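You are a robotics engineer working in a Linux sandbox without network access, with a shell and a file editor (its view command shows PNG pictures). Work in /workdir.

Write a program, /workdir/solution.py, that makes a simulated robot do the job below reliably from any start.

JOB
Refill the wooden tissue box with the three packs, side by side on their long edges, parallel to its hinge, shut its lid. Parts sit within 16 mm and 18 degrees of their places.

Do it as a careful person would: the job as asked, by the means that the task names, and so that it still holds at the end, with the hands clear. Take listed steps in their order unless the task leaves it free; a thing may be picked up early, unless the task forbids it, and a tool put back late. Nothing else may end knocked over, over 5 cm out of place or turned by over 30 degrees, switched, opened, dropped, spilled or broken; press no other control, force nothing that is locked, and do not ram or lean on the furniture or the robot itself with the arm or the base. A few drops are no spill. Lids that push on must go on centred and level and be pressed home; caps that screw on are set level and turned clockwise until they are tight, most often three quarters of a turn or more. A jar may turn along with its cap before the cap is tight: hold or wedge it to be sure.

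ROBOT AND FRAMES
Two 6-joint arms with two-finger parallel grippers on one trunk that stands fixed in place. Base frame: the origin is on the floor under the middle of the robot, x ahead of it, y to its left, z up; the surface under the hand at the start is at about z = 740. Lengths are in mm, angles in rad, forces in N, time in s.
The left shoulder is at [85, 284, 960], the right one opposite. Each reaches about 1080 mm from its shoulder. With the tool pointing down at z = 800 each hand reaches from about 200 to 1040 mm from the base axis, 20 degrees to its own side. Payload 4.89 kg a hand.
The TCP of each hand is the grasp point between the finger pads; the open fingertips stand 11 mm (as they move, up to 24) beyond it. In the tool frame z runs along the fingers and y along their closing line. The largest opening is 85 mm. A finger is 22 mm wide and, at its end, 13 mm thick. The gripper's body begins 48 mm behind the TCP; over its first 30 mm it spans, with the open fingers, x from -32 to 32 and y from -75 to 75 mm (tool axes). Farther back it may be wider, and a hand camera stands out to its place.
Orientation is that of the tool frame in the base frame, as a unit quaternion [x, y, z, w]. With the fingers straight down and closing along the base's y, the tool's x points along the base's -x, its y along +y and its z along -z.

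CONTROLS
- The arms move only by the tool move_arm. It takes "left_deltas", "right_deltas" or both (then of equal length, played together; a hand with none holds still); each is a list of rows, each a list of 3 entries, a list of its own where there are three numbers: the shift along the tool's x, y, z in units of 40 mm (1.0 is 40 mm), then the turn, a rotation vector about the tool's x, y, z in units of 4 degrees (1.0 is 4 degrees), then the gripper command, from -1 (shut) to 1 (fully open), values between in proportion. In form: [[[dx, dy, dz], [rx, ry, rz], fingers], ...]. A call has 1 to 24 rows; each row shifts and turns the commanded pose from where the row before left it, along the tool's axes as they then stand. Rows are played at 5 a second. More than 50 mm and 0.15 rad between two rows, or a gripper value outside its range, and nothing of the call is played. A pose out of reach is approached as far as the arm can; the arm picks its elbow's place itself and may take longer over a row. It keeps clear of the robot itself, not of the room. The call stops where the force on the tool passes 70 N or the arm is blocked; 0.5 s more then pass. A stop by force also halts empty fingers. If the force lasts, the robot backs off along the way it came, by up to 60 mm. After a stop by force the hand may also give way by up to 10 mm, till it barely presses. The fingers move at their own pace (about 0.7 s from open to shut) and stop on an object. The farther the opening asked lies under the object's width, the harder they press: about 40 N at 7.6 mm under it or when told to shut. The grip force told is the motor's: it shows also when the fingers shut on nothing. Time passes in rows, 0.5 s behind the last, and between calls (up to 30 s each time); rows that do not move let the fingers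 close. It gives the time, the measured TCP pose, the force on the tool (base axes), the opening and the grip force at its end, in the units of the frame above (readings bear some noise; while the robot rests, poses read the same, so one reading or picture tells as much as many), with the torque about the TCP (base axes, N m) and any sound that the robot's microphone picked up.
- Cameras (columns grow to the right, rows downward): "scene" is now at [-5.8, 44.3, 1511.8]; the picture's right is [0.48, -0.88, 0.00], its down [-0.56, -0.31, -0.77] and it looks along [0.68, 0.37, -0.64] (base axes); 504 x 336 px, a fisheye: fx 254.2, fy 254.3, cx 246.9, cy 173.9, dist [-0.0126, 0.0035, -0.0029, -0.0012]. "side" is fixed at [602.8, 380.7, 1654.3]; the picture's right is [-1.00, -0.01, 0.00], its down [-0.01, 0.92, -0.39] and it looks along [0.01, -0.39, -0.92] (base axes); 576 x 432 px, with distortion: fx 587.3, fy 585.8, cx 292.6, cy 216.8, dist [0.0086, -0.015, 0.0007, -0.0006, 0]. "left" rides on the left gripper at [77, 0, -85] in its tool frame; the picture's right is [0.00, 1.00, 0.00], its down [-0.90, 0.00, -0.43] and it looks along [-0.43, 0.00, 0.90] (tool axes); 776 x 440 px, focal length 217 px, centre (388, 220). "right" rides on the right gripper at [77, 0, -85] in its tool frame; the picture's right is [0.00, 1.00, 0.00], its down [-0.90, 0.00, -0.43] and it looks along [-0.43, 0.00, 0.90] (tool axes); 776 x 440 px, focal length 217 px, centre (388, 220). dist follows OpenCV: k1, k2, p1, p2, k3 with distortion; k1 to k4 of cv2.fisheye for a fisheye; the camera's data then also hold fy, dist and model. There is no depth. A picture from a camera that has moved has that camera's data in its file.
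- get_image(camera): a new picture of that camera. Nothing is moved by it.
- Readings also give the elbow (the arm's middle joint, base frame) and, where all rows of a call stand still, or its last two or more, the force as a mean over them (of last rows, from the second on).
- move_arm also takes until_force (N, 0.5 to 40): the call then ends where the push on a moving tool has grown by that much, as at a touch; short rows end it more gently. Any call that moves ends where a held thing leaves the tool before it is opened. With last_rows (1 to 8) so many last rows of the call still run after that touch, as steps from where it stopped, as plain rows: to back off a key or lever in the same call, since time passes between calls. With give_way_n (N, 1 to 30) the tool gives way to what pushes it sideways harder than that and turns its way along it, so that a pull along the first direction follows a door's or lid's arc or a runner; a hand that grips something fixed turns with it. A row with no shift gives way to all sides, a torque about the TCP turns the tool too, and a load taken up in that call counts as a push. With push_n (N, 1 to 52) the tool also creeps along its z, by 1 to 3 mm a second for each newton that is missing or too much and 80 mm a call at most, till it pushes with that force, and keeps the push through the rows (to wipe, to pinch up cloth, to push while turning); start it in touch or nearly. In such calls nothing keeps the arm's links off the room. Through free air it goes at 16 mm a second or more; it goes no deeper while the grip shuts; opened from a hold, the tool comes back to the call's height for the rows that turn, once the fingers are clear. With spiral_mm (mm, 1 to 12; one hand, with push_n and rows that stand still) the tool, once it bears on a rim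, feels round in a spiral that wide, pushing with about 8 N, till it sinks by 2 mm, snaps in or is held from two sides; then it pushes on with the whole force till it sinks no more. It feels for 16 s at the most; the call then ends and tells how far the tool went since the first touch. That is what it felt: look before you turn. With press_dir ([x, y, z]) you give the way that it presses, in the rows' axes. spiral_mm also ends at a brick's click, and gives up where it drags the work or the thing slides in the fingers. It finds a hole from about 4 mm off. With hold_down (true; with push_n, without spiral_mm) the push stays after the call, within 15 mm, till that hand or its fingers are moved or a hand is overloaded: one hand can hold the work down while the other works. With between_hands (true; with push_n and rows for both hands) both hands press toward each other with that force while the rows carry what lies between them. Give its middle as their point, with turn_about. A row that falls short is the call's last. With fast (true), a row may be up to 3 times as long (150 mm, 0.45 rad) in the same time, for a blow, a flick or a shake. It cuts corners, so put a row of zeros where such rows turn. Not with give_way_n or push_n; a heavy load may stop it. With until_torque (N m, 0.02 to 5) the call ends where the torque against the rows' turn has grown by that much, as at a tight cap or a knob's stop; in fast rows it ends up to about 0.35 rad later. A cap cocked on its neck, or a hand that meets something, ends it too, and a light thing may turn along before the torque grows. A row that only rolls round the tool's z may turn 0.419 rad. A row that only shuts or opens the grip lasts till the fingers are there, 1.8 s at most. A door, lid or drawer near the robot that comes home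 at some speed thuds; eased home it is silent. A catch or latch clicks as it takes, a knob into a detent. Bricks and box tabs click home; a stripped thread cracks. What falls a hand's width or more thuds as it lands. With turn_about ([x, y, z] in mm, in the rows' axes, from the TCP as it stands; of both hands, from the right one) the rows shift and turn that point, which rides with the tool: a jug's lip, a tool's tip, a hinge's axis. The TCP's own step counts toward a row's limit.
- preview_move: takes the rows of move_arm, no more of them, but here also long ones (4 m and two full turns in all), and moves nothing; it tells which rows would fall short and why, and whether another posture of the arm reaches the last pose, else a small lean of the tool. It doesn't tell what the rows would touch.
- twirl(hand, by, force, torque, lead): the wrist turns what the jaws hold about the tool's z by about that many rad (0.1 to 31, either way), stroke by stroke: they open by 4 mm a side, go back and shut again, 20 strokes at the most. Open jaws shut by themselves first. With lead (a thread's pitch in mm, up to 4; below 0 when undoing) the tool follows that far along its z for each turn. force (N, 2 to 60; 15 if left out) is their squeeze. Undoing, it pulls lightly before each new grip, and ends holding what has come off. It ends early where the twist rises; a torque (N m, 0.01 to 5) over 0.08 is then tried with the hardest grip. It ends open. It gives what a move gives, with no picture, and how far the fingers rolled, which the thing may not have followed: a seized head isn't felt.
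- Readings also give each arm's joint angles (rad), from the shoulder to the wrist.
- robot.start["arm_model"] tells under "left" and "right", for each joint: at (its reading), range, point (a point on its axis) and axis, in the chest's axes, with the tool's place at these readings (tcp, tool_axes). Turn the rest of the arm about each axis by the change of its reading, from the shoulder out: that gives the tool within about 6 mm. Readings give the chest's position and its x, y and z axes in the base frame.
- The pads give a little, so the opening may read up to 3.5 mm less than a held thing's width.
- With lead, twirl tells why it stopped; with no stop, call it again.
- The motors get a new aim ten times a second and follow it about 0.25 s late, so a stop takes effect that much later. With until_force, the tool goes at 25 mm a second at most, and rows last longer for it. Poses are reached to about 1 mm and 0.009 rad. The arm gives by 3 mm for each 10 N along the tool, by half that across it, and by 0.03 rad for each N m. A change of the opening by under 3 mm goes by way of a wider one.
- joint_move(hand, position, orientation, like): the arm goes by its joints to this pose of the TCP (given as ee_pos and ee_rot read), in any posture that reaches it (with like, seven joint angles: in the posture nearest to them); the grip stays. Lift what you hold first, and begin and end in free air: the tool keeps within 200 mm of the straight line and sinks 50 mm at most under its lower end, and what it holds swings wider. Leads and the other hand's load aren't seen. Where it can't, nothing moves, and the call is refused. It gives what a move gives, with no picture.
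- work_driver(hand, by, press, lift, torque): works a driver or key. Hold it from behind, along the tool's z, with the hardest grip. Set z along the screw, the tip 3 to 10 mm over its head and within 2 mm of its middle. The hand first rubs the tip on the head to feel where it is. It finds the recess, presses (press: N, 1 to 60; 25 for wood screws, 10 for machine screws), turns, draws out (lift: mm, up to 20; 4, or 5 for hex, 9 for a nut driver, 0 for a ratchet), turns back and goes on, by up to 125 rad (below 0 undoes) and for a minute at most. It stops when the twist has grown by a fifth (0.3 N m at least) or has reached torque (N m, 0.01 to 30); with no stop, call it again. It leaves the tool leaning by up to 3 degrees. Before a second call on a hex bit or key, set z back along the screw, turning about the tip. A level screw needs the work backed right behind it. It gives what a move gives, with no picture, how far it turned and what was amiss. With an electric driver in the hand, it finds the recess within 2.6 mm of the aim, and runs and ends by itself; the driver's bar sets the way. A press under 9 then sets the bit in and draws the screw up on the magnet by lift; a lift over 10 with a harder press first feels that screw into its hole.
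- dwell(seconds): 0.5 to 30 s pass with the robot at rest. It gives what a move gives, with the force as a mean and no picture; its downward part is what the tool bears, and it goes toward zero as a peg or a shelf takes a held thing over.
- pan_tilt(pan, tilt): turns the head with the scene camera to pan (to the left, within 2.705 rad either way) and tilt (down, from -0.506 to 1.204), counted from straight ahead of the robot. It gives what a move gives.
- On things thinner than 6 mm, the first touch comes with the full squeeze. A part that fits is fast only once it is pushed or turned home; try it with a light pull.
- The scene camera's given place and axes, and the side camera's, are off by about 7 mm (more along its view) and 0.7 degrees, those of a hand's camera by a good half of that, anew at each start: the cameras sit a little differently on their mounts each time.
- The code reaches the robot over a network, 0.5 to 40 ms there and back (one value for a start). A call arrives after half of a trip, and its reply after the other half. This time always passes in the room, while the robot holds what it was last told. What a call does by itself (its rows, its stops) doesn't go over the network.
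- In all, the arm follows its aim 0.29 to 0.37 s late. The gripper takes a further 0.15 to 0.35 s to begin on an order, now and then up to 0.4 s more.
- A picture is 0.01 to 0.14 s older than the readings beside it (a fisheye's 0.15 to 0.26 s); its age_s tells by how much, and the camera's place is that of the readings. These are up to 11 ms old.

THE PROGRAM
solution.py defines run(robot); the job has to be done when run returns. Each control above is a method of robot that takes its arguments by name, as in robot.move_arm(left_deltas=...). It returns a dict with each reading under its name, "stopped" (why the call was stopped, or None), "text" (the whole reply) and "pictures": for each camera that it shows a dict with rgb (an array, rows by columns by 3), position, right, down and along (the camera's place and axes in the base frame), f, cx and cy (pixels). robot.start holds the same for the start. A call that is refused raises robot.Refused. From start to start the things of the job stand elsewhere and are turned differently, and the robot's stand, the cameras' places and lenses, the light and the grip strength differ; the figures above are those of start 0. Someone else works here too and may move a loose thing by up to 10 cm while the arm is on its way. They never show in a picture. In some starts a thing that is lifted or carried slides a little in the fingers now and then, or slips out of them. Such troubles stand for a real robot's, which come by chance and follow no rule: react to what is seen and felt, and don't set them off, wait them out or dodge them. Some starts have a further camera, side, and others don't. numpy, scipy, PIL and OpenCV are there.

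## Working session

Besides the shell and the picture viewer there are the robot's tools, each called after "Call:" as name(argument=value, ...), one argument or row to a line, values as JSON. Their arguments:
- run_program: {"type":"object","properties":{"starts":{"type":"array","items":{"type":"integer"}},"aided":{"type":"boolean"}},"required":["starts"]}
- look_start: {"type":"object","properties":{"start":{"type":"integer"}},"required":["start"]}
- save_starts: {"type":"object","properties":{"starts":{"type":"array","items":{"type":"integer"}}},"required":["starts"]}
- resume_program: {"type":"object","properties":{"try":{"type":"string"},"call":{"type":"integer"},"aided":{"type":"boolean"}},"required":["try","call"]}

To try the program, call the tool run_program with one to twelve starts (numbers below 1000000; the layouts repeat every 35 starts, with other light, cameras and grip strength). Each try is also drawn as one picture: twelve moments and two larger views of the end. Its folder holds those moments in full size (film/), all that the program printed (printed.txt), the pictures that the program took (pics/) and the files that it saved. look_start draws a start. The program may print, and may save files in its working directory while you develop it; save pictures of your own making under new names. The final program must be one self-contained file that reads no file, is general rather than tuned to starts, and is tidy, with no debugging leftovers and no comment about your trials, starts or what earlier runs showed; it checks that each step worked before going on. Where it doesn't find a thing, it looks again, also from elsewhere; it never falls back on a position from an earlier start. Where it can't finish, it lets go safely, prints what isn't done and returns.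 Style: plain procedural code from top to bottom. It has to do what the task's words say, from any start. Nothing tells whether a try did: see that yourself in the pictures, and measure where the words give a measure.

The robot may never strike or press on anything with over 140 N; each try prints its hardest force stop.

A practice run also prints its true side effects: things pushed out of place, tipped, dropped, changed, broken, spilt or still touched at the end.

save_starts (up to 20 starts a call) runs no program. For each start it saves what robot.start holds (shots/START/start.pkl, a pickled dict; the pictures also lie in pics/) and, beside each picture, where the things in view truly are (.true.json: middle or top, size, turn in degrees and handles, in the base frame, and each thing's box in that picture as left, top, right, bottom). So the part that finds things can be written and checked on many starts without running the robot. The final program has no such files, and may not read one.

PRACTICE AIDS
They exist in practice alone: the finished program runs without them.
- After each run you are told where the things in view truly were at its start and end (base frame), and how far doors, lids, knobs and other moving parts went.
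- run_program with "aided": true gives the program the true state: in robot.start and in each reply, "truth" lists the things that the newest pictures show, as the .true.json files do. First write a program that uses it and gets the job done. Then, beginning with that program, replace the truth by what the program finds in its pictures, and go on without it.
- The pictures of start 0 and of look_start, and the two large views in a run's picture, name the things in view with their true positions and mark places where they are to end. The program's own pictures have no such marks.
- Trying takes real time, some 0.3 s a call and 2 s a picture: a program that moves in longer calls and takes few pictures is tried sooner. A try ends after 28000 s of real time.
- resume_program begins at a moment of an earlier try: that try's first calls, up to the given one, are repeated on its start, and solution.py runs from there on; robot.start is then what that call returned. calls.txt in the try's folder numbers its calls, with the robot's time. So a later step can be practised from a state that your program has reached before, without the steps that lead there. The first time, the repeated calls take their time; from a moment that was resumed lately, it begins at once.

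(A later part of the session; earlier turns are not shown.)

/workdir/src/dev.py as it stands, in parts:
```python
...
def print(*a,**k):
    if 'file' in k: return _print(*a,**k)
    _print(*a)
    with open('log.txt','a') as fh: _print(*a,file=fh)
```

```bash
cd /workdir && cat src/stub.py src/dev.py build.sh exp.sh lg.sh last.sh calfit.py
```

```text
import pickle
def true_things(things):
    box=None;lid=None;packs=[]
    for t in things:
        if t['name']=='wooden tissue box': box=shift(*t['centre'][:2],832)@turn(0,0,t['yaw'])
        if t['name']=='blue stock tray': now['tray']=[shift(*t['centre'])@turn(0,0,t['yaw'])@np.diag([70,105,30,1])]
        if t['name']=='tissue box lid': lid=t['now']
        if t['name']=='tissue pack': packs.append(shift(*t['centre'])@turn(0,0,t['yaw'])@np.diag([*np.array(t['size'])/2,1]))
    return box,lid,packs
def snap(hand,tag,load=None):
    r=now['robot'].get_image(camera=hand)
    now['n']=now.get('n',0)+1
    pickle.dump(dict(pic=r['pictures'][hand],truth=r['truth'],hand=hand,tool=tool_pose(hand),opening=reading(hand,'opening'),tag=tag,load=load),open(f'v{now["n"]:03d}_{tag}.pkl','wb'))
    return true_things(r['truth'])
def calibrate(hand): snap(hand,'cal')
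def setbox(box,lid,packs):
    if box is None: return False
    now['box']=box
    if lid is not None: now['lid']=lid
    now['stowed']=[np.linalg.inv(box)@p for p in packs if distance(p,box@shift(0,0,-50))<60 and p[2,3]<830]
    return True
def survey():
    P=[]
    for h in SIDE:
        move(h,[raised(h,tool_pose(h),1030)],85)
    for h,y in (('left',230),('right',-150)):
        travel(h,shift(780,y,1030)@DOWN,85)
    for h in SIDE:
        b,l,ps=snap(h,'survey');setbox(b,l,ps)
        P+=[p for p in ps if all(distance(p,q)>5 for q in P)]
    now['packs']=[p for p in P if distance(p,now['box'])>90]
    now['surveyed']=1
    return True
def see_box(hand,load=None):
    st=now['stowed']
    ok=setbox(*snap(hand,'box',load))
    if load is not None: now['stowed']=st
    return ok
find_box=see_box
def see_pack(hand,pack):
    b,l,ps=snap(hand,'pack')
    ps=[p for p in ps if all(distance(p,q)>5 for q in now['packs'] if q is not pack) and distance(p,now['box'])>90]
    if not ps: return None
    p=min(ps,key=lambda p:distance(p,pack))
    if distance(p,pack)>3: print('PACK MOVED',distance(p,pack))
    now['packs']=[p if q is pack else q for q in now['packs']]
    return p
def see_load(hand,load):
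    b,l,ps=snap(hand,'load',load)
    p=min(ps,key=lambda p:distance(p,tool_pose(hand)));c=(np.linalg.inv(tool_pose(hand))@p)[:3,3]
    if np.linalg.norm(c-load[:3,3])>3: print('   load',np.round(c,1),'was',np.round(load[:3,3],1))
    L=load.copy();L[:3,3]=c
    if abs(c[1])<1.5 and reading(hand,'opening')<32.6:
        ax=load[:3,0].copy();ax[1]=0;ax=unit(ax);up=np.cross(ax,[0,1,0])
        if up[2]>0: ax,up=-ax,-up
        L[:3,:3]=np.column_stack([ax,[0,1,0],up])*sizes(load)
    return L


def _brief(things):
    out='';box=None
    for t in things:
        if t['name']=='wooden tissue box':
            out+=f" box({t['centre'][0]:.0f},{t['centre'][1]:.0f},{t['centre'][2]:.0f},{t['yaw']:.0f},t{t['tilt']})";box=shift(*t['centre'][:2],832)@turn(0,0,t['yaw']);yaw=t['yaw']
        if t['name']=='tissue box lid': out+=f" lid {t['now']}"
    for t in things:
        if t['name']=='tissue pack':
            c=None if box is None else (np.linalg.inv(box)@[*t['centre'],1])[:3]
            if c is not None and max(abs(c[:2]))<70: out+=f" in({c[0]:.0f},{c[1]:.0f},{t['centre'][2]:.0f},{(t['yaw']-yaw+90)%180-90:.0f},t{t['tilt']})"
            else: out+=f" p({t['centre'][0]:.0f},{t['centre'][1]:.0f},{t['centre'][2]:.0f},{t['yaw']:.0f},t{t['tilt']})"
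    return out
_move=move
def move(hand,goals,opening,*a,**k):
    import sys
    ok=_move(hand,goals,opening,*a,**k)
    r=now['reply'];p=tool_pose(hand)
    f=sys._getframe(1);name=f.f_code.co_name
    if name in('travel','set_fingers','let_go'): name=f.f_back.f_code.co_name+'.'+name
    err=distance(p,goals[-1]) if len(goals) else 0
    with open('log.txt','a') as fh: print(f"{r['time']:6.1f} {hand[0]} {name:24s} {np.round(p[:3,3]).astype(int)} e{err:.1f} o{reading(hand,'opening')}/{reading(hand,'gripper_force')} F{np.linalg.norm(reading(hand,'contact_force')):.1f}"+_brief(r.get('truth',[])),'' if ok else 'STOP '+r['stopped'][11:70],r.get('heard',''),file=fh)
    return ok
_print=print
def print(*a,**k):
    if 'file' in k: return _print(*a,**k)
    _print(*a)
    with open('log.txt','a') as fh: _print(*a,file=fh)
#!/bin/bash
cd /workdir
case $1 in
 final) cat src/core.py src/see.py src/job.py > solution.py;;
 dev) cat src/core.py src/see.py src/job.py src/dev.py > solution.py;;
 stub) cat src/core.py src/stub.py src/job.py src/dev.py > solution.py;;
esac
python3 -m py_compile solution.py && wc -l solution.py
#!/bin/bash
cd /workdir; cat src/core.py src/stub.py src/job.py $1 > solution.py; python3 -m py_compile solution.py
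#!/bin/bash
# lg.sh dir [from to] ; drops outside packs unless P=1
if [ -n "$P" ]; then X='s/xxx//'; else X='s/ p([^)]*)//g'; fi
sed "$X; s/  */ /g; s/,t0//g; s/(right hand): //; s/(left hand): //; s/np.float64//g" runs/$1/log.txt | awk -v a=${2:-0} -v b=${3:-99999} '{if($1+0>0) t=$1+0} t>=a && t<=b' | cut -c1-${W:-170}
#!/bin/bash
d=$(ls -d /workdir/runs/*_start* | tail -${1:-1}); for x in $d; do echo == $x; cat $x/printed.txt; done
import numpy as np,cv2,pickle
from scipy.spatial.transform import Rotation as Rot
from scipy.optimize import least_squares
from scipy.sparse import lil_matrix
np.set_printoptions(suppress=True,linewidth=200)
C0=np.array([77,0,-85.]);R0=np.array([[0,1,0],[-.9034,0,-.4288],[-.4288,0,.9034]])
f,cx,cy=217.2,387.5,219.5
def proj(X,c):
    q=(X-C0-c[:3])@(Rot.from_rotvec(np.radians(c[3:])).as_matrix()@R0).T
    return q[...,:2]/q[...,2:]*f+[cx,cy]
G=[]
for k in range(35):
    d=pickle.load(open(f'shots/{k}/start.pkl','rb'))
    for h in('left','right'):
        G.append(cv2.GaussianBlur(np.log(d['pictures'][h]['rgb'].astype(np.float32).mean(2)+30),(0,0),.7))
ref=15
Z=lambda X,Y:(60+X/5-.4,250+Y/5-.4)
# reference camera from the pad corners
P=np.array([[11,-42.5,11],[-11,-42.5,11],[-11,-42.5,-26.5],[11,-42.5,-26.5],[11,-48.75,11],[11,-48.75,-26.5]])
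q=np.array([Z(1253,41),Z(1272,178),Z(1147,477),Z(1090,295),Z(1180,41),Z(1008,295)])
s=least_squares(lambda c:np.r_[(proj(P,c)-q).ravel(),c[:3]/4,c[3:]/.4],np.zeros(6));print(s.x.round(2),s.fun.round(1))
cr=s.x
def back(px,x):
    d=np.array([(px[0]-cx)/f,(px[1]-cy)/f,1])@(Rot.from_rotvec(np.radians(cr[3:])).as_matrix()@R0);o=C0+cr[:3]
    return o+d*(x-o[0])/d[0]
# dark side lies to the right when walking first->second (image coords), left finger
seg=[((130,893),(490,475),13.5),((800,684),(690,905),-13.5),((915,920),(868,670),19.5),((1262,200),(1155,455),-11),((1256,60),(1268,155),(8,-8)),
     ((1192,41),(1245,41),11),((965,288),(1090,122),7.5),((1395,602),(1510,602),13),((1530,607),(1625,634),13),((735,408),(825,383),7),((1235,735),(1290,690),30),((1305,680),(1360,654),30)]
S=np.array([[back(Z(*a),x if np.isscalar(x) else x[0]),back(Z(*b),x if np.isscalar(x) else x[1])] for a,b,x in seg]);print(S.round(1).reshape(-1,6))
T=np.linspace(.05,.95,6)
def pts(S):
    F=np.concatenate([S,S[:,::-1]*[1,-1,1]])
    return F[:,:1]+T[None,:,None]*(F[:,1:]-F[:,:1]),F
def samp(g,p): return cv2.remap(g,p.reshape(-1,p.shape[-2],2).astype(np.float32),None,cv2.INTER_LINEAR,borderMode=cv2.BORDER_REPLICATE).reshape(p.shape[:-1])
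def normals(F,c):
    e=proj(F,c);t=e[:,1]-e[:,0];t/=np.linalg.norm(t,axis=1)[:,None];return np.stack([t[:,1],-t[:,0]],1)
def coarse(g,S):
    X,F=pts(S);n=np.repeat(normals(F,np.zeros(6)),len(T),0);X=X.reshape(-1,3)
    H=np.stack(np.meshgrid(*[np.arange(-14,14.1,1.4)]*3),-1).reshape(-1,3)
    q=(X[None]-C0-H[:,None])@R0.T;p=q[...,:2]/q[...,2:]*f+[cx,cy];b=cv2.GaussianBlur(g,(0,0),2)
    return np.r_[H[np.clip(samp(b,p+3*n)-samp(b,p-3*n),-.3,.6).mean(1).argmax()],0,0,0]
def measure(g,S,c,r):
    X,F=pts(S);n=normals(F,c)[:,None];p=proj(X,c);o=np.arange(-r,r+.01,.25)
    L=p[:,:,None]+o[None,None,:,None]*n[:,:,None];e=np.exp(g)
    d=samp(e,L+.8*n[:,:,None])-samp(e,L-.8*n[:,:,None]);k=d.argmax(-1)
    ok=(d.max(-1)>8)&(k>0)&(k<len(o)-1)&(p[...,1]<436)
    return p+o[k][...,None]*n,ok
def resid(S,c,m):
    F=pts(S)[1];e=proj(F,c);n=normals(F,c);return (((m[0]-e[:,:1])*n[:,None]).sum(-1)*m[1]).ravel()
C=np.array([coarse(g,S) for g in G]);S0=S.copy()
for it,r in enumerate((6,3,2,2)):
    M=[measure(g,S,c,r) for g,c in zip(G,C)]
    def fun(x):
        S=x[:S0.size].reshape(S0.shape);C=x[S0.size:].reshape(-1,6)
        pin=[(S[3,:,0]+11)*3,(S[3,:,1]+42.55)*10,(S[4,:,1]+42.55)*10,(S[4,:,2]-11)*3,(S[5,:,2]-11)*3,(S[5,:,0]-11)*3]
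        return np.concatenate([np.r_[resid(S,c,m)/.5,c[:3]/4,c[3:]/.4] for c,m in zip(C,M)]+[(S-S0).ravel()/4]+pin)
    x0=np.r_[S.ravel(),C.ravel()];nr=len(fun(x0));per=2*len(S)*len(T)+6
    J=lil_matrix((nr,len(x0)));J[:,:S0.size]=1
    for i in range(70): J[i*per:(i+1)*per,S0.size+6*i:S0.size+6*i+6]=1
    s=least_squares(fun,x0,jac_sparsity=J,loss='soft_l1',max_nfev=15,x_scale='jac',tr_options=dict(atol=1e-10,btol=1e-10))
    S=s.x[:S0.size].reshape(S0.shape);C=s.x[S0.size:].reshape(-1,6)
    R=np.array([resid(S,c,m) for c,m in zip(C,M)]).reshape(70,2,len(S),-1);ok=np.array([m[1] for m in M]).reshape(R.shape)
    print(it,s.cost,'rms',np.sqrt((R**2).sum((0,1,3))/ok.sum((0,1,3))).round(2),'ok',ok.mean((0,1,3)).round(2))
print(S.round(2).reshape(-1,6));print(C.mean(0).round(2),C.std(0).round(2),np.abs(C).max(0).round(1))
pickle.dump((S,C),open('cal.pkl','wb'))
```

```bash
cd /workdir && ls runs/ runs/016_start1 && cat mont.py vis.py layouts.py | head -120 && python3 -c "
import pickle
d=pickle.load(open('runs/016_start1/v003_survey.pkl','rb'))
print({k:(v if k!='rgb' else v.shape) for k,v in d['pic'].items()})
for t in d['truth']: print(t)
"
```

```text
runs/:
002_start1
004_start0
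005_start0
006_start0
007_start0
008_start0
009_start0
010_start0
011_start0
012_start0
013_start0
014_start0
014_start4
015_start0
016_start1
016_start2
016_start3
016_start5
016_start6
016_start7

runs/016_start1:
calls.txt
film
film.png
log.txt
pics
printed.txt
solution.py
v001_cal.pkl
v002_cal.pkl
v003_survey.pkl
v004_survey.pkl
v005_box.pkl
v006_box.pkl
v007_pack.pkl
v008_load.pkl
v009_load.pkl
v010_box.pkl
v011_box.pkl
v012_pack.pkl
v013_load.pkl
v014_load.pkl
v015_box.pkl
v016_box.pkl
v017_pack.pkl
v018_load.pkl
v019_load.pkl
v020_box.pkl
v021_box.pkl
v022_box.pkl
import cv2,numpy as np
for k in range(3):
    ims=[]
    for s in range(12*k,min(35,12*k+12)):
        im=cv2.imread(f'shots/{s}/pics/000_side.png')
        im=cv2.resize(im,(480,360),interpolation=cv2.INTER_AREA)
        cv2.putText(im,str(s),(5,25),0,0.9,(0,0,255),2)
        ims.append(im)
    while len(ims)<12: ims.append(ims[0]*0)
    cv2.imwrite(f'pics/m{k}.png',np.vstack([np.hstack(ims[4*i:4*i+4]) for i in range(3)]))
import numpy as np,cv2,pickle
def project(p,P):
    d=np.asarray(P,float)-p['position']
    z=d@p['along']
    return np.stack([p['cx']+p['f']*(d@p['right'])/z,p['cy']+p['f']*(d@p['down'])/z],-1)
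def rect(p,c,u,v,hu,hv,s,interp=cv2.INTER_CUBIC):
    a=np.arange(-hu,hu+1e-6,1/s);b=np.arange(hv,-hv-1e-6,-1/s)
    P=np.array(c)+a[None,:,None]*np.array(u)+b[:,None,None]*np.array(v)
    q=project(p,P).astype(np.float32)
    return cv2.remap(p['rgb'],q[...,0],q[...,1],interp)
def grid(im,hu,hv,s,step=10):
    im=np.ascontiguousarray(im)
    for a in range(-int(hu)//step*step,int(hu)+1,step):
        x=int((a+hu)*s); cv2.line(im,(x,0),(x,12),(255,0,0),1); cv2.line(im,(x,int(hv*s)-4),(x,int(hv*s)+4),(255,0,0),1);cv2.putText(im,str(a),(x-8,24),0,.35,(255,0,0))
    for a in range(-int(hv)//step*step,int(hv)+1,step):
        y=int((hv-a)*s); cv2.line(im,(0,y),(12,y),(255,0,0),1);cv2.line(im,(int(hu*s)-4,y),(int(hu*s)+4,y),(255,0,0),1); cv2.putText(im,str(a),(14,y+4),0,.35,(255,0,0))
    return im
import json,numpy as np
def layout(s):
    T={};packs=[]
    for c in ['scene','right','left','side']:
        try: j=json.load(open(f'/workdir/shots/{s}/pics/000_{c}.true.json'))
        except: continue
        for t in j['things']:
            if t['name']=='tissue pack':
                if not any(p['centre']==t['centre'] for p in packs): packs.append(t)
            else: T[t['name']]=t
    return T,packs
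{'position': array([ 704.5,  229.2, 1113.8]), 'right': array([ 5.0e-04,  1.0e+00, -2.8e-03]), 'down': array([9.028e-01, 7.000e-04, 4.299e-01]), 'along': array([ 0.4299, -0.0027, -0.9028]), 'f': 217.2, 'cx': 388.0, 'cy': 220.0, 'age_s': 0.033, 'rgb': (440, 776, 3)}
{'name': 'wooden tissue box', 'centre': [792.0, -107.0, 786.0], 'size': [130.0, 127.0, 92.0], 'yaw': -116.0, 'tilt': 0, 'foot_top_z': [740.0, 832.0]}
{'name': 'tissue pack', 'centre': [715.0, 109.0, 780.0], 'size': [106.0, 32.0, 73.0], 'yaw': -87.0, 'tilt': 0, 'foot_top_z': [744.0, 817.0]}
{'name': 'tissue pack', 'centre': [781.0, 112.0, 780.0], 'size': [106.0, 32.0, 73.0], 'yaw': -87.0, 'tilt': 0, 'foot_top_z': [744.0, 817.0]}
{'name': 'tissue pack', 'centre': [865.0, 103.0, 780.0], 'size': [106.0, 32.0, 73.0], 'yaw': 94.0, 'tilt': 0, 'foot_top_z': [744.0, 817.0]}
{'name': 'tissue box lid', 'centre': [788.0, -105.0, 829.0], 'handles': [[739.0, -81.0, 829.0]], 'moves': 'turns', 'axis': [0.44, 0.9, 0.0], 'pivot': [838.0, -130.0, 829.0], 'now': -0.0, 'shut_open': [0.0, 104.0]}
{'name': 'blue stock tray', 'centre': [781.0, 112.0, 748.0], 'size': [140.0, 210.0, 16.0], 'yaw': -88.0, 'tilt': 0, 'foot_top_z': [740.0, 756.0]}
{'name': 'red checked tea towel', 'centre': [790.0, 438.0, 759.0], 'corners': [[671.0, 510.0, 754.0], [669.0, 424.0, 741.0], [885.0, 373.0, 751.0], [908.0, 425.0, 741.0]], 'top_z': 797.0}
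{'name': 'pale divider', 'centre': [1003.0, 310.0, 774.0], 'size': [254.0, 8.0, 56.0], 'yaw': -90.0, 'tilt': 0, 'foot_top_z': [746.0, 802.0]}
{'name': 'dark end board', 'centre': [1035.0, 310.0, 782.0], 'size': [254.0, 8.0, 72.0], 'yaw': -90.0, 'tilt': 0, 'foot_top_z': [746.0, 818.0]}
{'name': 'dark end board', 'centre': [1067.0, 310.0, 782.0], 'size': [254.0, 8.0, 72.0], 'yaw': -90.0, 'tilt': 0, 'foot_top_z': [746.0, 818.0]}
{'name': 'board stand', 'centre': [1035.0, 310.0, 752.0], 'size': [270.0, 94.0, 24.0], 'yaw': -90.0, 'tilt': 0, 'foot_top_z': [740.0, 764.0]}
```

View /workdir/start0/pics/000_scene.png

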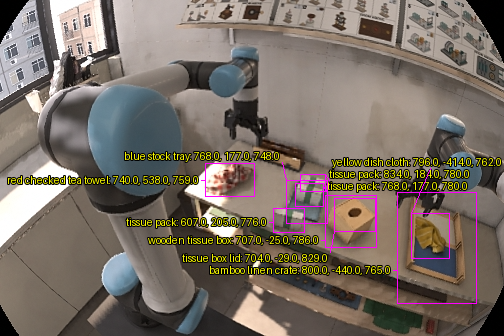

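```bash
cd /workdir && cat > sheet.py <<'E'
import sys,pickle,cv2,numpy as np
out=sys.argv[1];fs=sys.argv[2:]
ims=[]
for f in fs:
    d=pickle.load(open(f,'rb'));im=d['pic']['rgb'][...,::-1].copy()
    cv2.putText(im,f[-24:-4],(5,18),0,.6,(0,0,255),2);ims.append(im)
while len(ims)%2: ims.append(ims[0]*0)
cv2.imwrite(out,np.vstack([np.hstack(ims[i:i+2]) for i in range(0,len(ims),2)]))
E
R=runs/016_start1; python3 sheet.py pics/a.png $R/v003* $R/v004* $R/v005* $R/v006* $R/v007* $R/v008*; python3 sheet.py pics/b.png $R/v010* $R/v011* $R/v015* $R/v016* $R/v020* $R/v021*
```

```text
(no output)
```

View /workdir/pics/a.png

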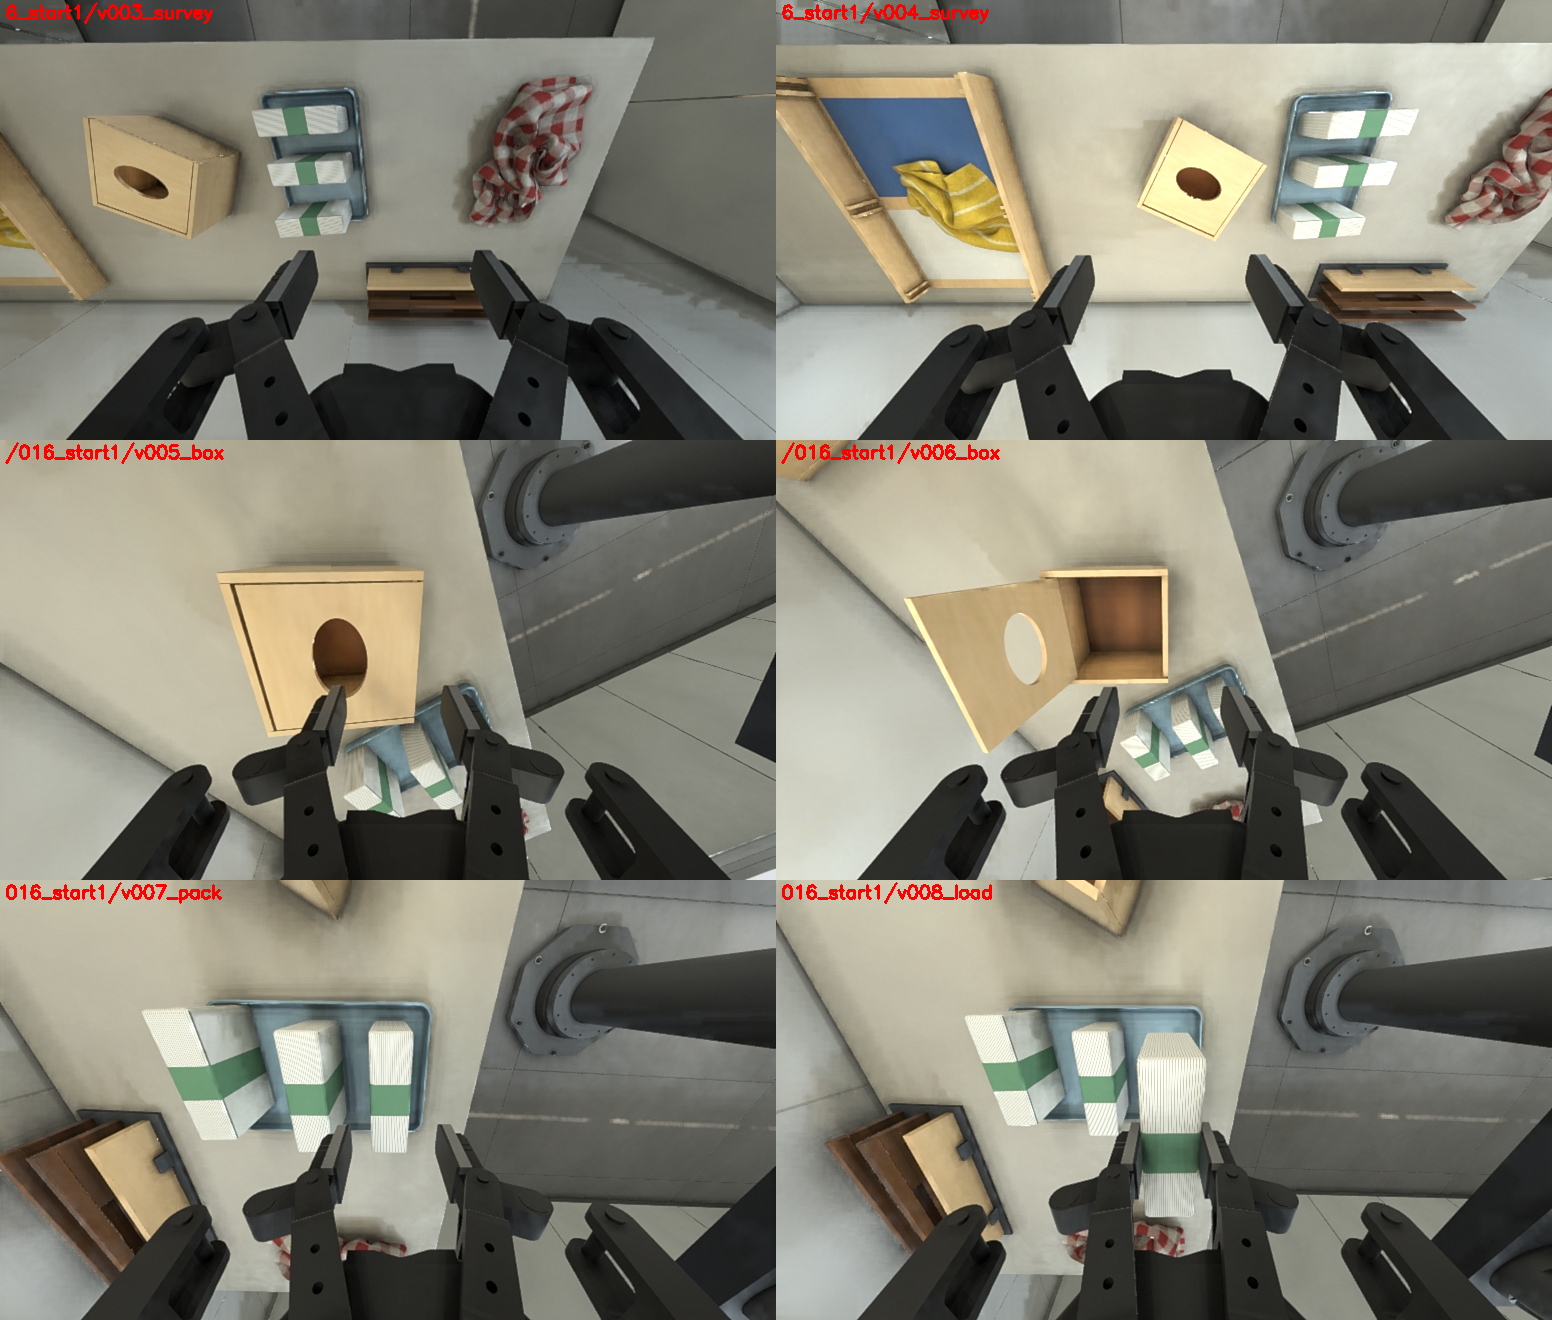

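View /workdir/pics/b.png

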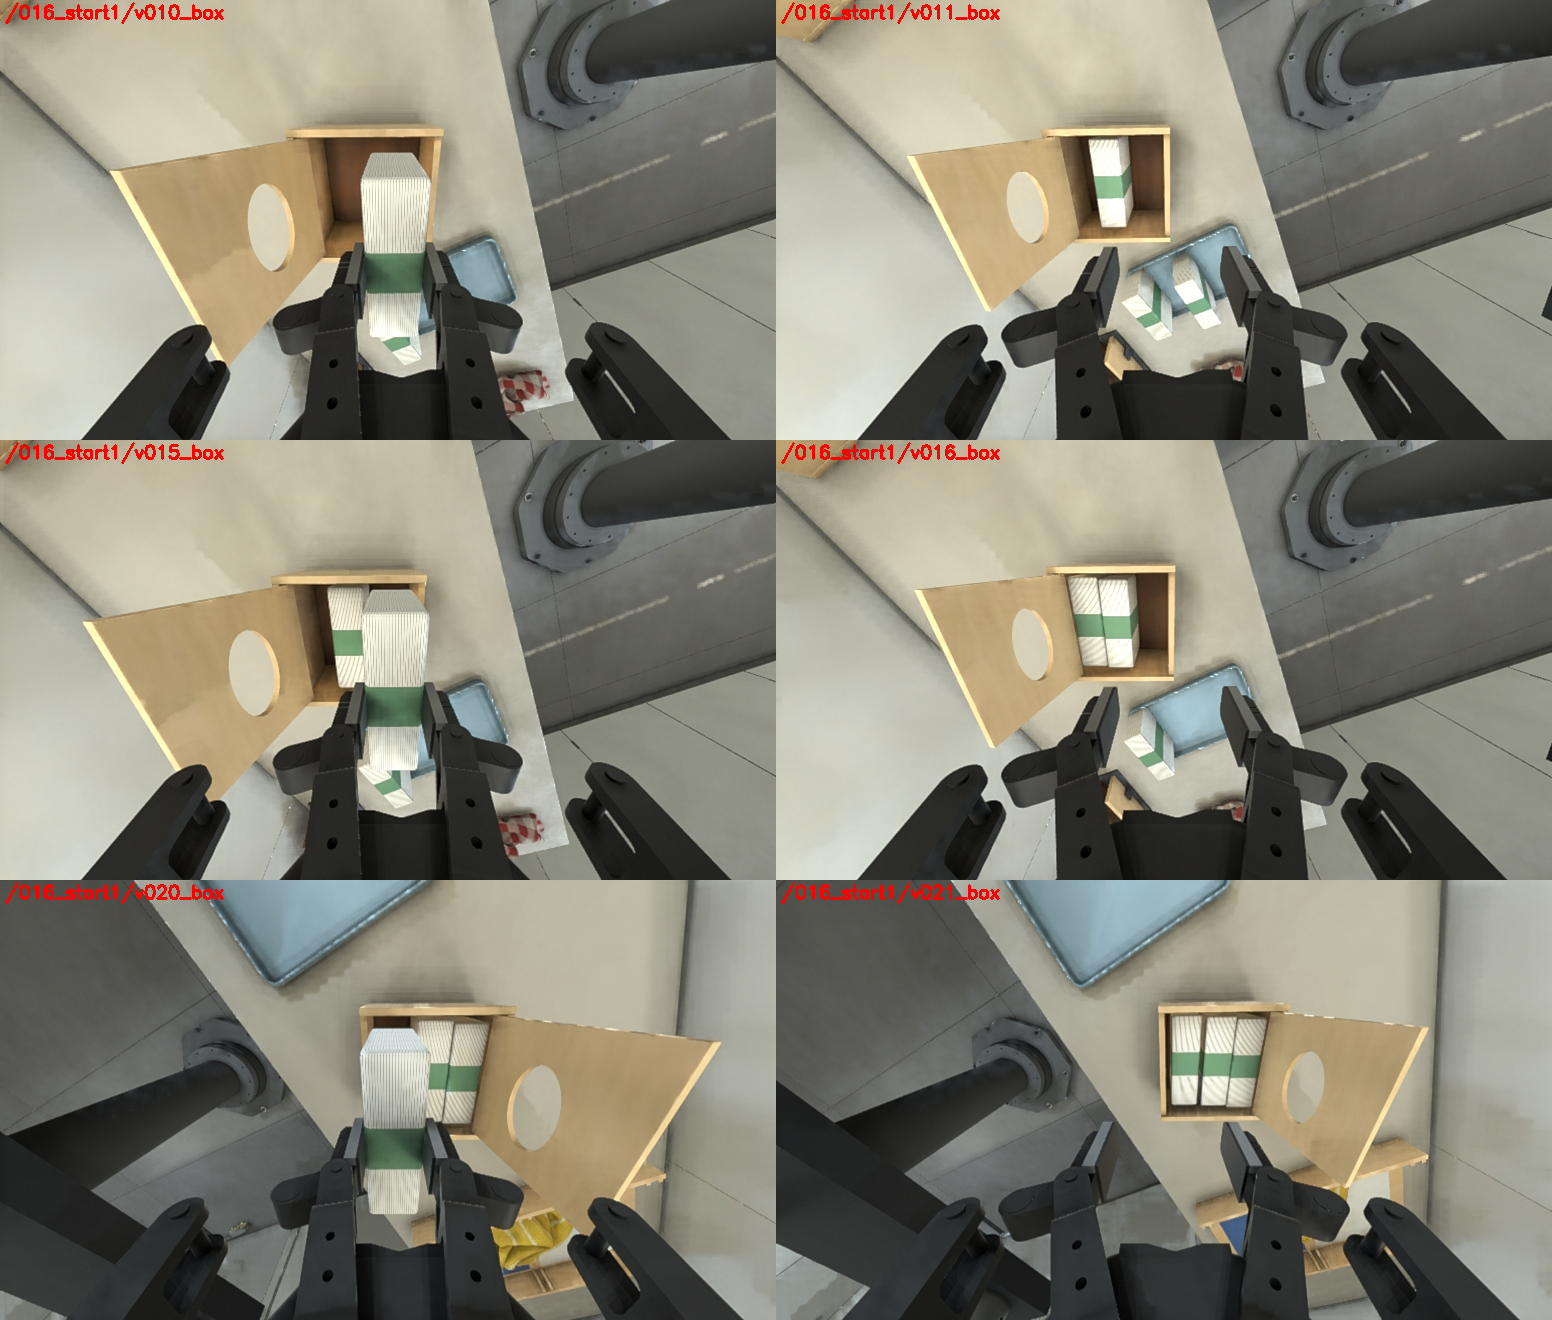

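```bash
cd /workdir && python3 - <<'E'
import pickle,numpy as np,cv2
ims=[]
fs=set()
for k in range(35):
    d=pickle.load(open(f'shots/{k}/start.pkl','rb'))
    for h in ('left','right'):
        p=d['pictures'][h];fs.add((p['f'],p['cx'],p['cy']))
    im=d['pictures']['right']['rgb'][...,::-1]
    im=cv2.resize(im,(388,220),interpolation=cv2.INTER_AREA);cv2.putText(im,str(k),(5,20),0,.7,(0,0,255),2);ims.append(im)
ims.append(ims[0]*0)
print(fs)
cv2.imwrite('pics/a.png',np.vstack([np.hstack(ims[4*i:4*i+4]) for i in range(9)]))
E
```

```text
{(217.2, 388.0, 220.0)}
```

View /workdir/pics/a.png

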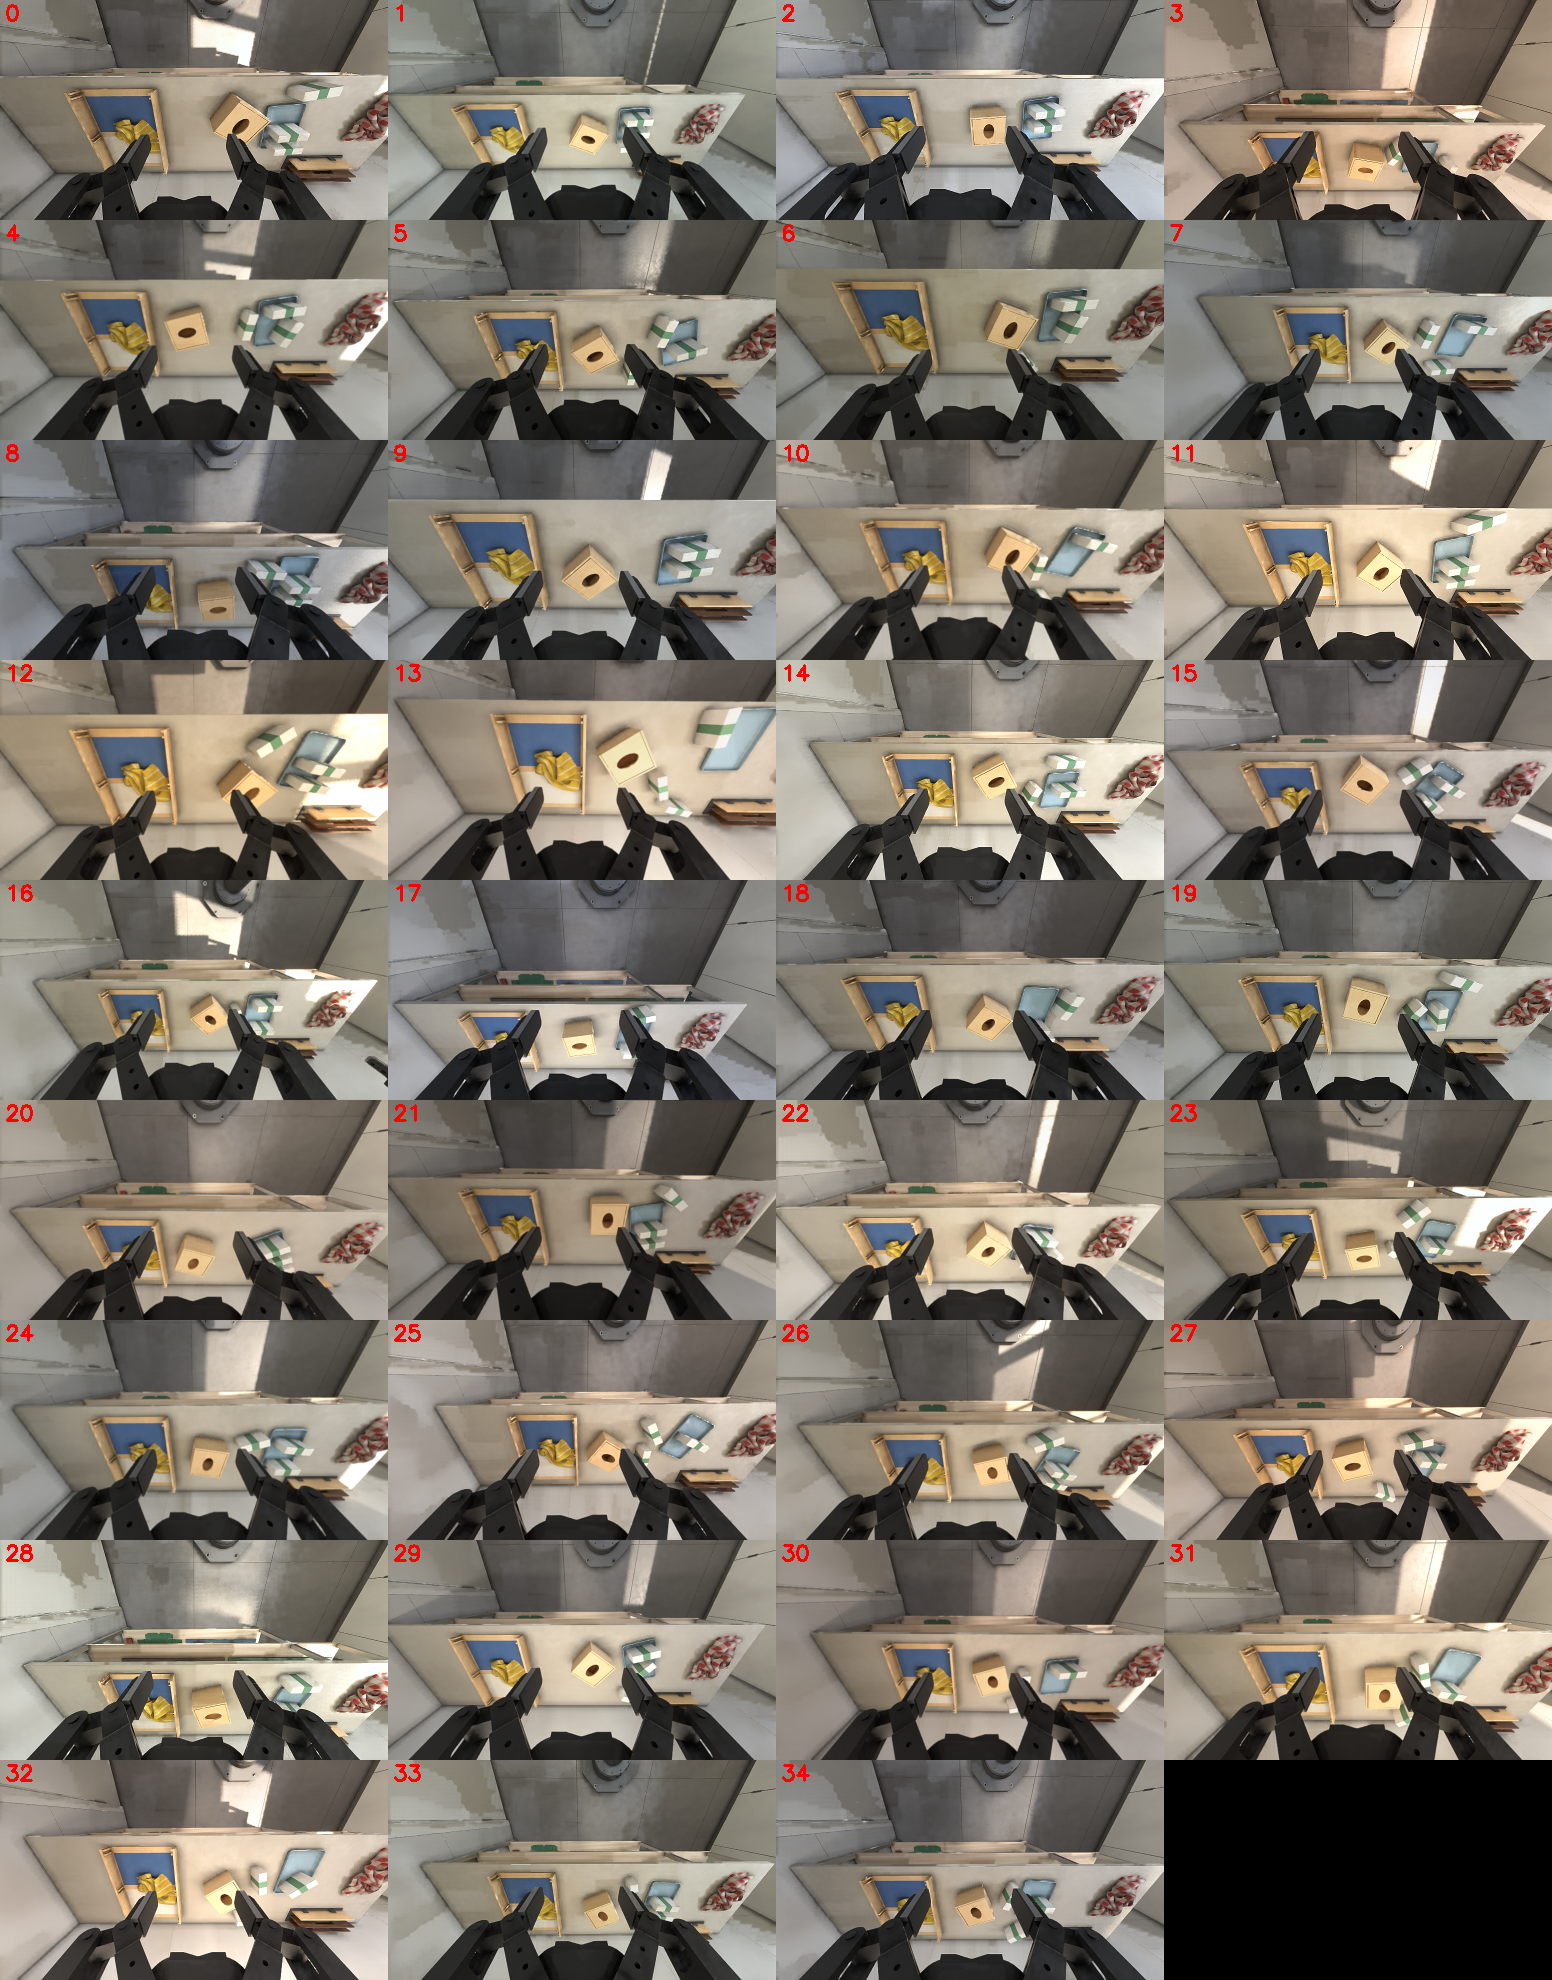

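```bash
cd /workdir && cat > calfit2.py <<'E'
import numpy as np,cv2,pickle
from scipy.spatial.transform import Rotation as Rot
from scipy.optimize import least_squares
from scipy.sparse import lil_matrix
np.set_printoptions(suppress=True,linewidth=200)
C0=np.array([77,0,-85.]);R0=np.array([[0,1,0],[-.9034,0,-.4288],[-.4288,0,.9034]])
f,cx,cy=217.2,387.5,219.5
def proj(X,c):
    q=(X-C0-c[:3])@(Rot.from_rotvec(np.radians(c[3:])).as_matrix()@R0).T
    return q[...,:2]/q[...,2:]*f+[cx,cy]
G=[]
for k in range(35):
    d=pickle.load(open(f'shots/{k}/start.pkl','rb'))
    for h in('left','right'):
        G.append(cv2.GaussianBlur(d['pictures'][h]['rgb'].astype(np.float32).mean(2),(0,0),.8))
S,C=pickle.load(open('cal.pkl','rb'))
print(S.round(1).reshape(-1,6))
S=S[[0,1,2,3,5,6,7,8,9]]
T=np.linspace(.1,.9,6)
def pts(S):
    F=np.concatenate([S,S[:,::-1]*[1,-1,1]])
    return F[:,:1]+T[None,:,None]*(F[:,1:]-F[:,:1]),F
def samp(g,p): return cv2.remap(g,p.reshape(-1,p.shape[-2],2).astype(np.float32),None,cv2.INTER_CUBIC,borderMode=cv2.BORDER_REPLICATE).reshape(p.shape[:-1])
def normals(F,c):
    e=proj(F,c);t=e[:,1]-e[:,0];t/=np.linalg.norm(t,axis=1)[:,None];return np.stack([t[:,1],-t[:,0]],1)
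def measure(g,S,c,r):
    X,F=pts(S);n=normals(F,c)[:,None];p=proj(X,c);o=np.arange(-r,r+.01,.125)
    L=p[:,:,None]+o[None,None,:,None]*n[:,:,None]
    d=samp(g,L+1*n[:,:,None])-samp(g,L-1*n[:,:,None]);k=d.argmax(-1)
    ok=(d.max(-1)>12)&(k>0)&(k<len(o)-1)&(p[...,1]<436)
    return p+o[k][...,None]*n,ok
def resid(S,c,m):
    F=pts(S)[1];e=proj(F,c);n=normals(F,c);return (((m[0]-e[:,:1])*n[:,None]).sum(-1)*m[1]).ravel()
for it,r in enumerate((3,2,2)):
    S0=S.copy()
    M=[measure(g,S,c,r) for g,c in zip(G,C)]
    def fun(x):
        S=x[:S0.size].reshape(S0.shape);C=x[S0.size:].reshape(-1,6)
        keep=np.array([(proj(S,c0)-proj(S0,c0)) for c0 in [np.zeros(6)]]).ravel()/6
        return np.concatenate([np.r_[resid(S,c,m)/.4,c[:3]/3.3,c[3:]/.35] for c,m in zip(C,M)]+[(S-S0).ravel()/5,keep])
    x0=np.r_[S.ravel(),C.ravel()];nr=len(fun(x0));per=2*len(S)*len(T)+6
    J=lil_matrix((nr,len(x0)));J[:,:S0.size]=1
    for i in range(70): J[i*per:(i+1)*per,S0.size+6*i:S0.size+6*i+6]=1
    s=least_squares(fun,x0,jac_sparsity=J,loss='soft_l1',max_nfev=20,x_scale='jac',tr_options=dict(atol=1e-10,btol=1e-10))
    S=s.x[:S0.size].reshape(S0.shape);C=s.x[S0.size:].reshape(-1,6)
    R=np.array([resid(S,c,m) for c,m in zip(C,M)]).reshape(70,2,len(S),-1);ok=np.array([m[1] for m in M]).reshape(R.shape)
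    print(it,s.cost,'rms',np.sqrt((R**2).sum((0,1,3))/ok.sum((0,1,3))).round(2),'ok',ok.mean((0,1,3)).round(2))
print(S.round(2).reshape(-1,6));print(C.mean(0).round(2),C.std(0).round(2),np.abs(C).max(0).round(1))
pickle.dump((S,C),open('cal2.pkl','wb'))
im=pickle.load(open('shots/7/start.pkl','rb'))['pictures']['right']['rgb'][230:,40:420,::-1]
im=cv2.resize(np.clip((im/255.)**.6*255,0,255).astype(np.uint8),None,fx=4,fy=4,interpolation=cv2.INTER_CUBIC)
for i,e in enumerate(proj(S,C[15])):
    e=((e-[40,230]+.5)*4-.5).round().astype(int);cv2.line(im,tuple(e[0]),tuple(e[1]),(0,0,255),1);cv2.putText(im,str(i),tuple(e[0]),0,.6,(0,255,0))
cv2.imwrite('pics/a.png',im)
E
time python3 calfit2.py
```

```text
[[ 12.6 -70.8 -64.9  12.7 -73.5 -43.3]
 [-10.  -61.  -42.1 -12.1 -60.8 -55.2]
 [ 17.8 -29.7 -68.5  17.9 -38.  -58.7]
 [-10.2 -42.6   7.8 -10.5 -42.6 -24.8]
 [-11.  -42.5  11.4 -11.  -42.5  11.4]
 [ 10.2 -45.5   7.6   8.9 -40.3   9.4]
 [  7.9 -55.7 -22.1   7.4 -55.7  -0.1]
 [ 10.9 -12.4 -50.   10.8  -5.5 -50.4]
 [ 10.7  -3.2 -51.3  12.3   1.5 -53.1]
 [  7.7 -67.  -35.1   7.8 -61.4 -33.1]
 [ 25.4 -10.4 -58.7  29.1  -9.1 -60.4]
 [ 26.7  -0.8 -58.6  29.5   2.  -60. ]]
0 2005.6508584265944 rms [0.22 0.26 0.15 0.26 0.73 0.25 0.45 0.62 0.4 ] ok [0.84 0.79 0.54 0.98 0.73 0.99 0.98 0.97 0.97]
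1 1769.8102593422632 rms [0.2  0.25 0.15 0.26 0.55 0.24 0.45 0.56 0.24] ok [0.84 0.79 0.53 0.98 0.68 0.99 0.98 0.97 0.97]
2 1710.944963624421 rms [0.19 0.25 0.15 0.28 0.39 0.28 0.45 0.56 0.26] ok [0.83 0.79 0.53 0.97 0.78 0.99 0.98 0.97 0.97]
[[ 16.29 -66.84 -65.99  16.38 -69.42 -45.41]
 [ -5.76 -58.3  -43.95  -6.38 -56.94 -57.04]
 [ 21.36 -27.8  -69.47  21.32 -35.83 -60.06]
 [ -5.74 -40.52   5.08  -5.15 -40.13 -27.79]
 [ 13.01 -40.38   3.56   7.44 -41.75   8.71]
 [ 11.77 -52.58 -25.01  11.62 -52.49  -3.5 ]
 [ 14.55 -11.75 -51.71  14.27  -5.2  -51.97]
 [ 14.31  -3.13 -53.02  14.83   1.46 -53.98]
 [ 11.75 -63.49 -37.83  11.67 -58.35 -35.88]]
[-0.16  0.24 -0.03  0.   -0.05  0.  ] [2.86 2.32 4.   0.22 0.24 0.27] [ 7.8  5.4 10.7  0.6  0.5  0.6]
real	0m30.145s
user	0m28.545s
sys	0m1.720s
```

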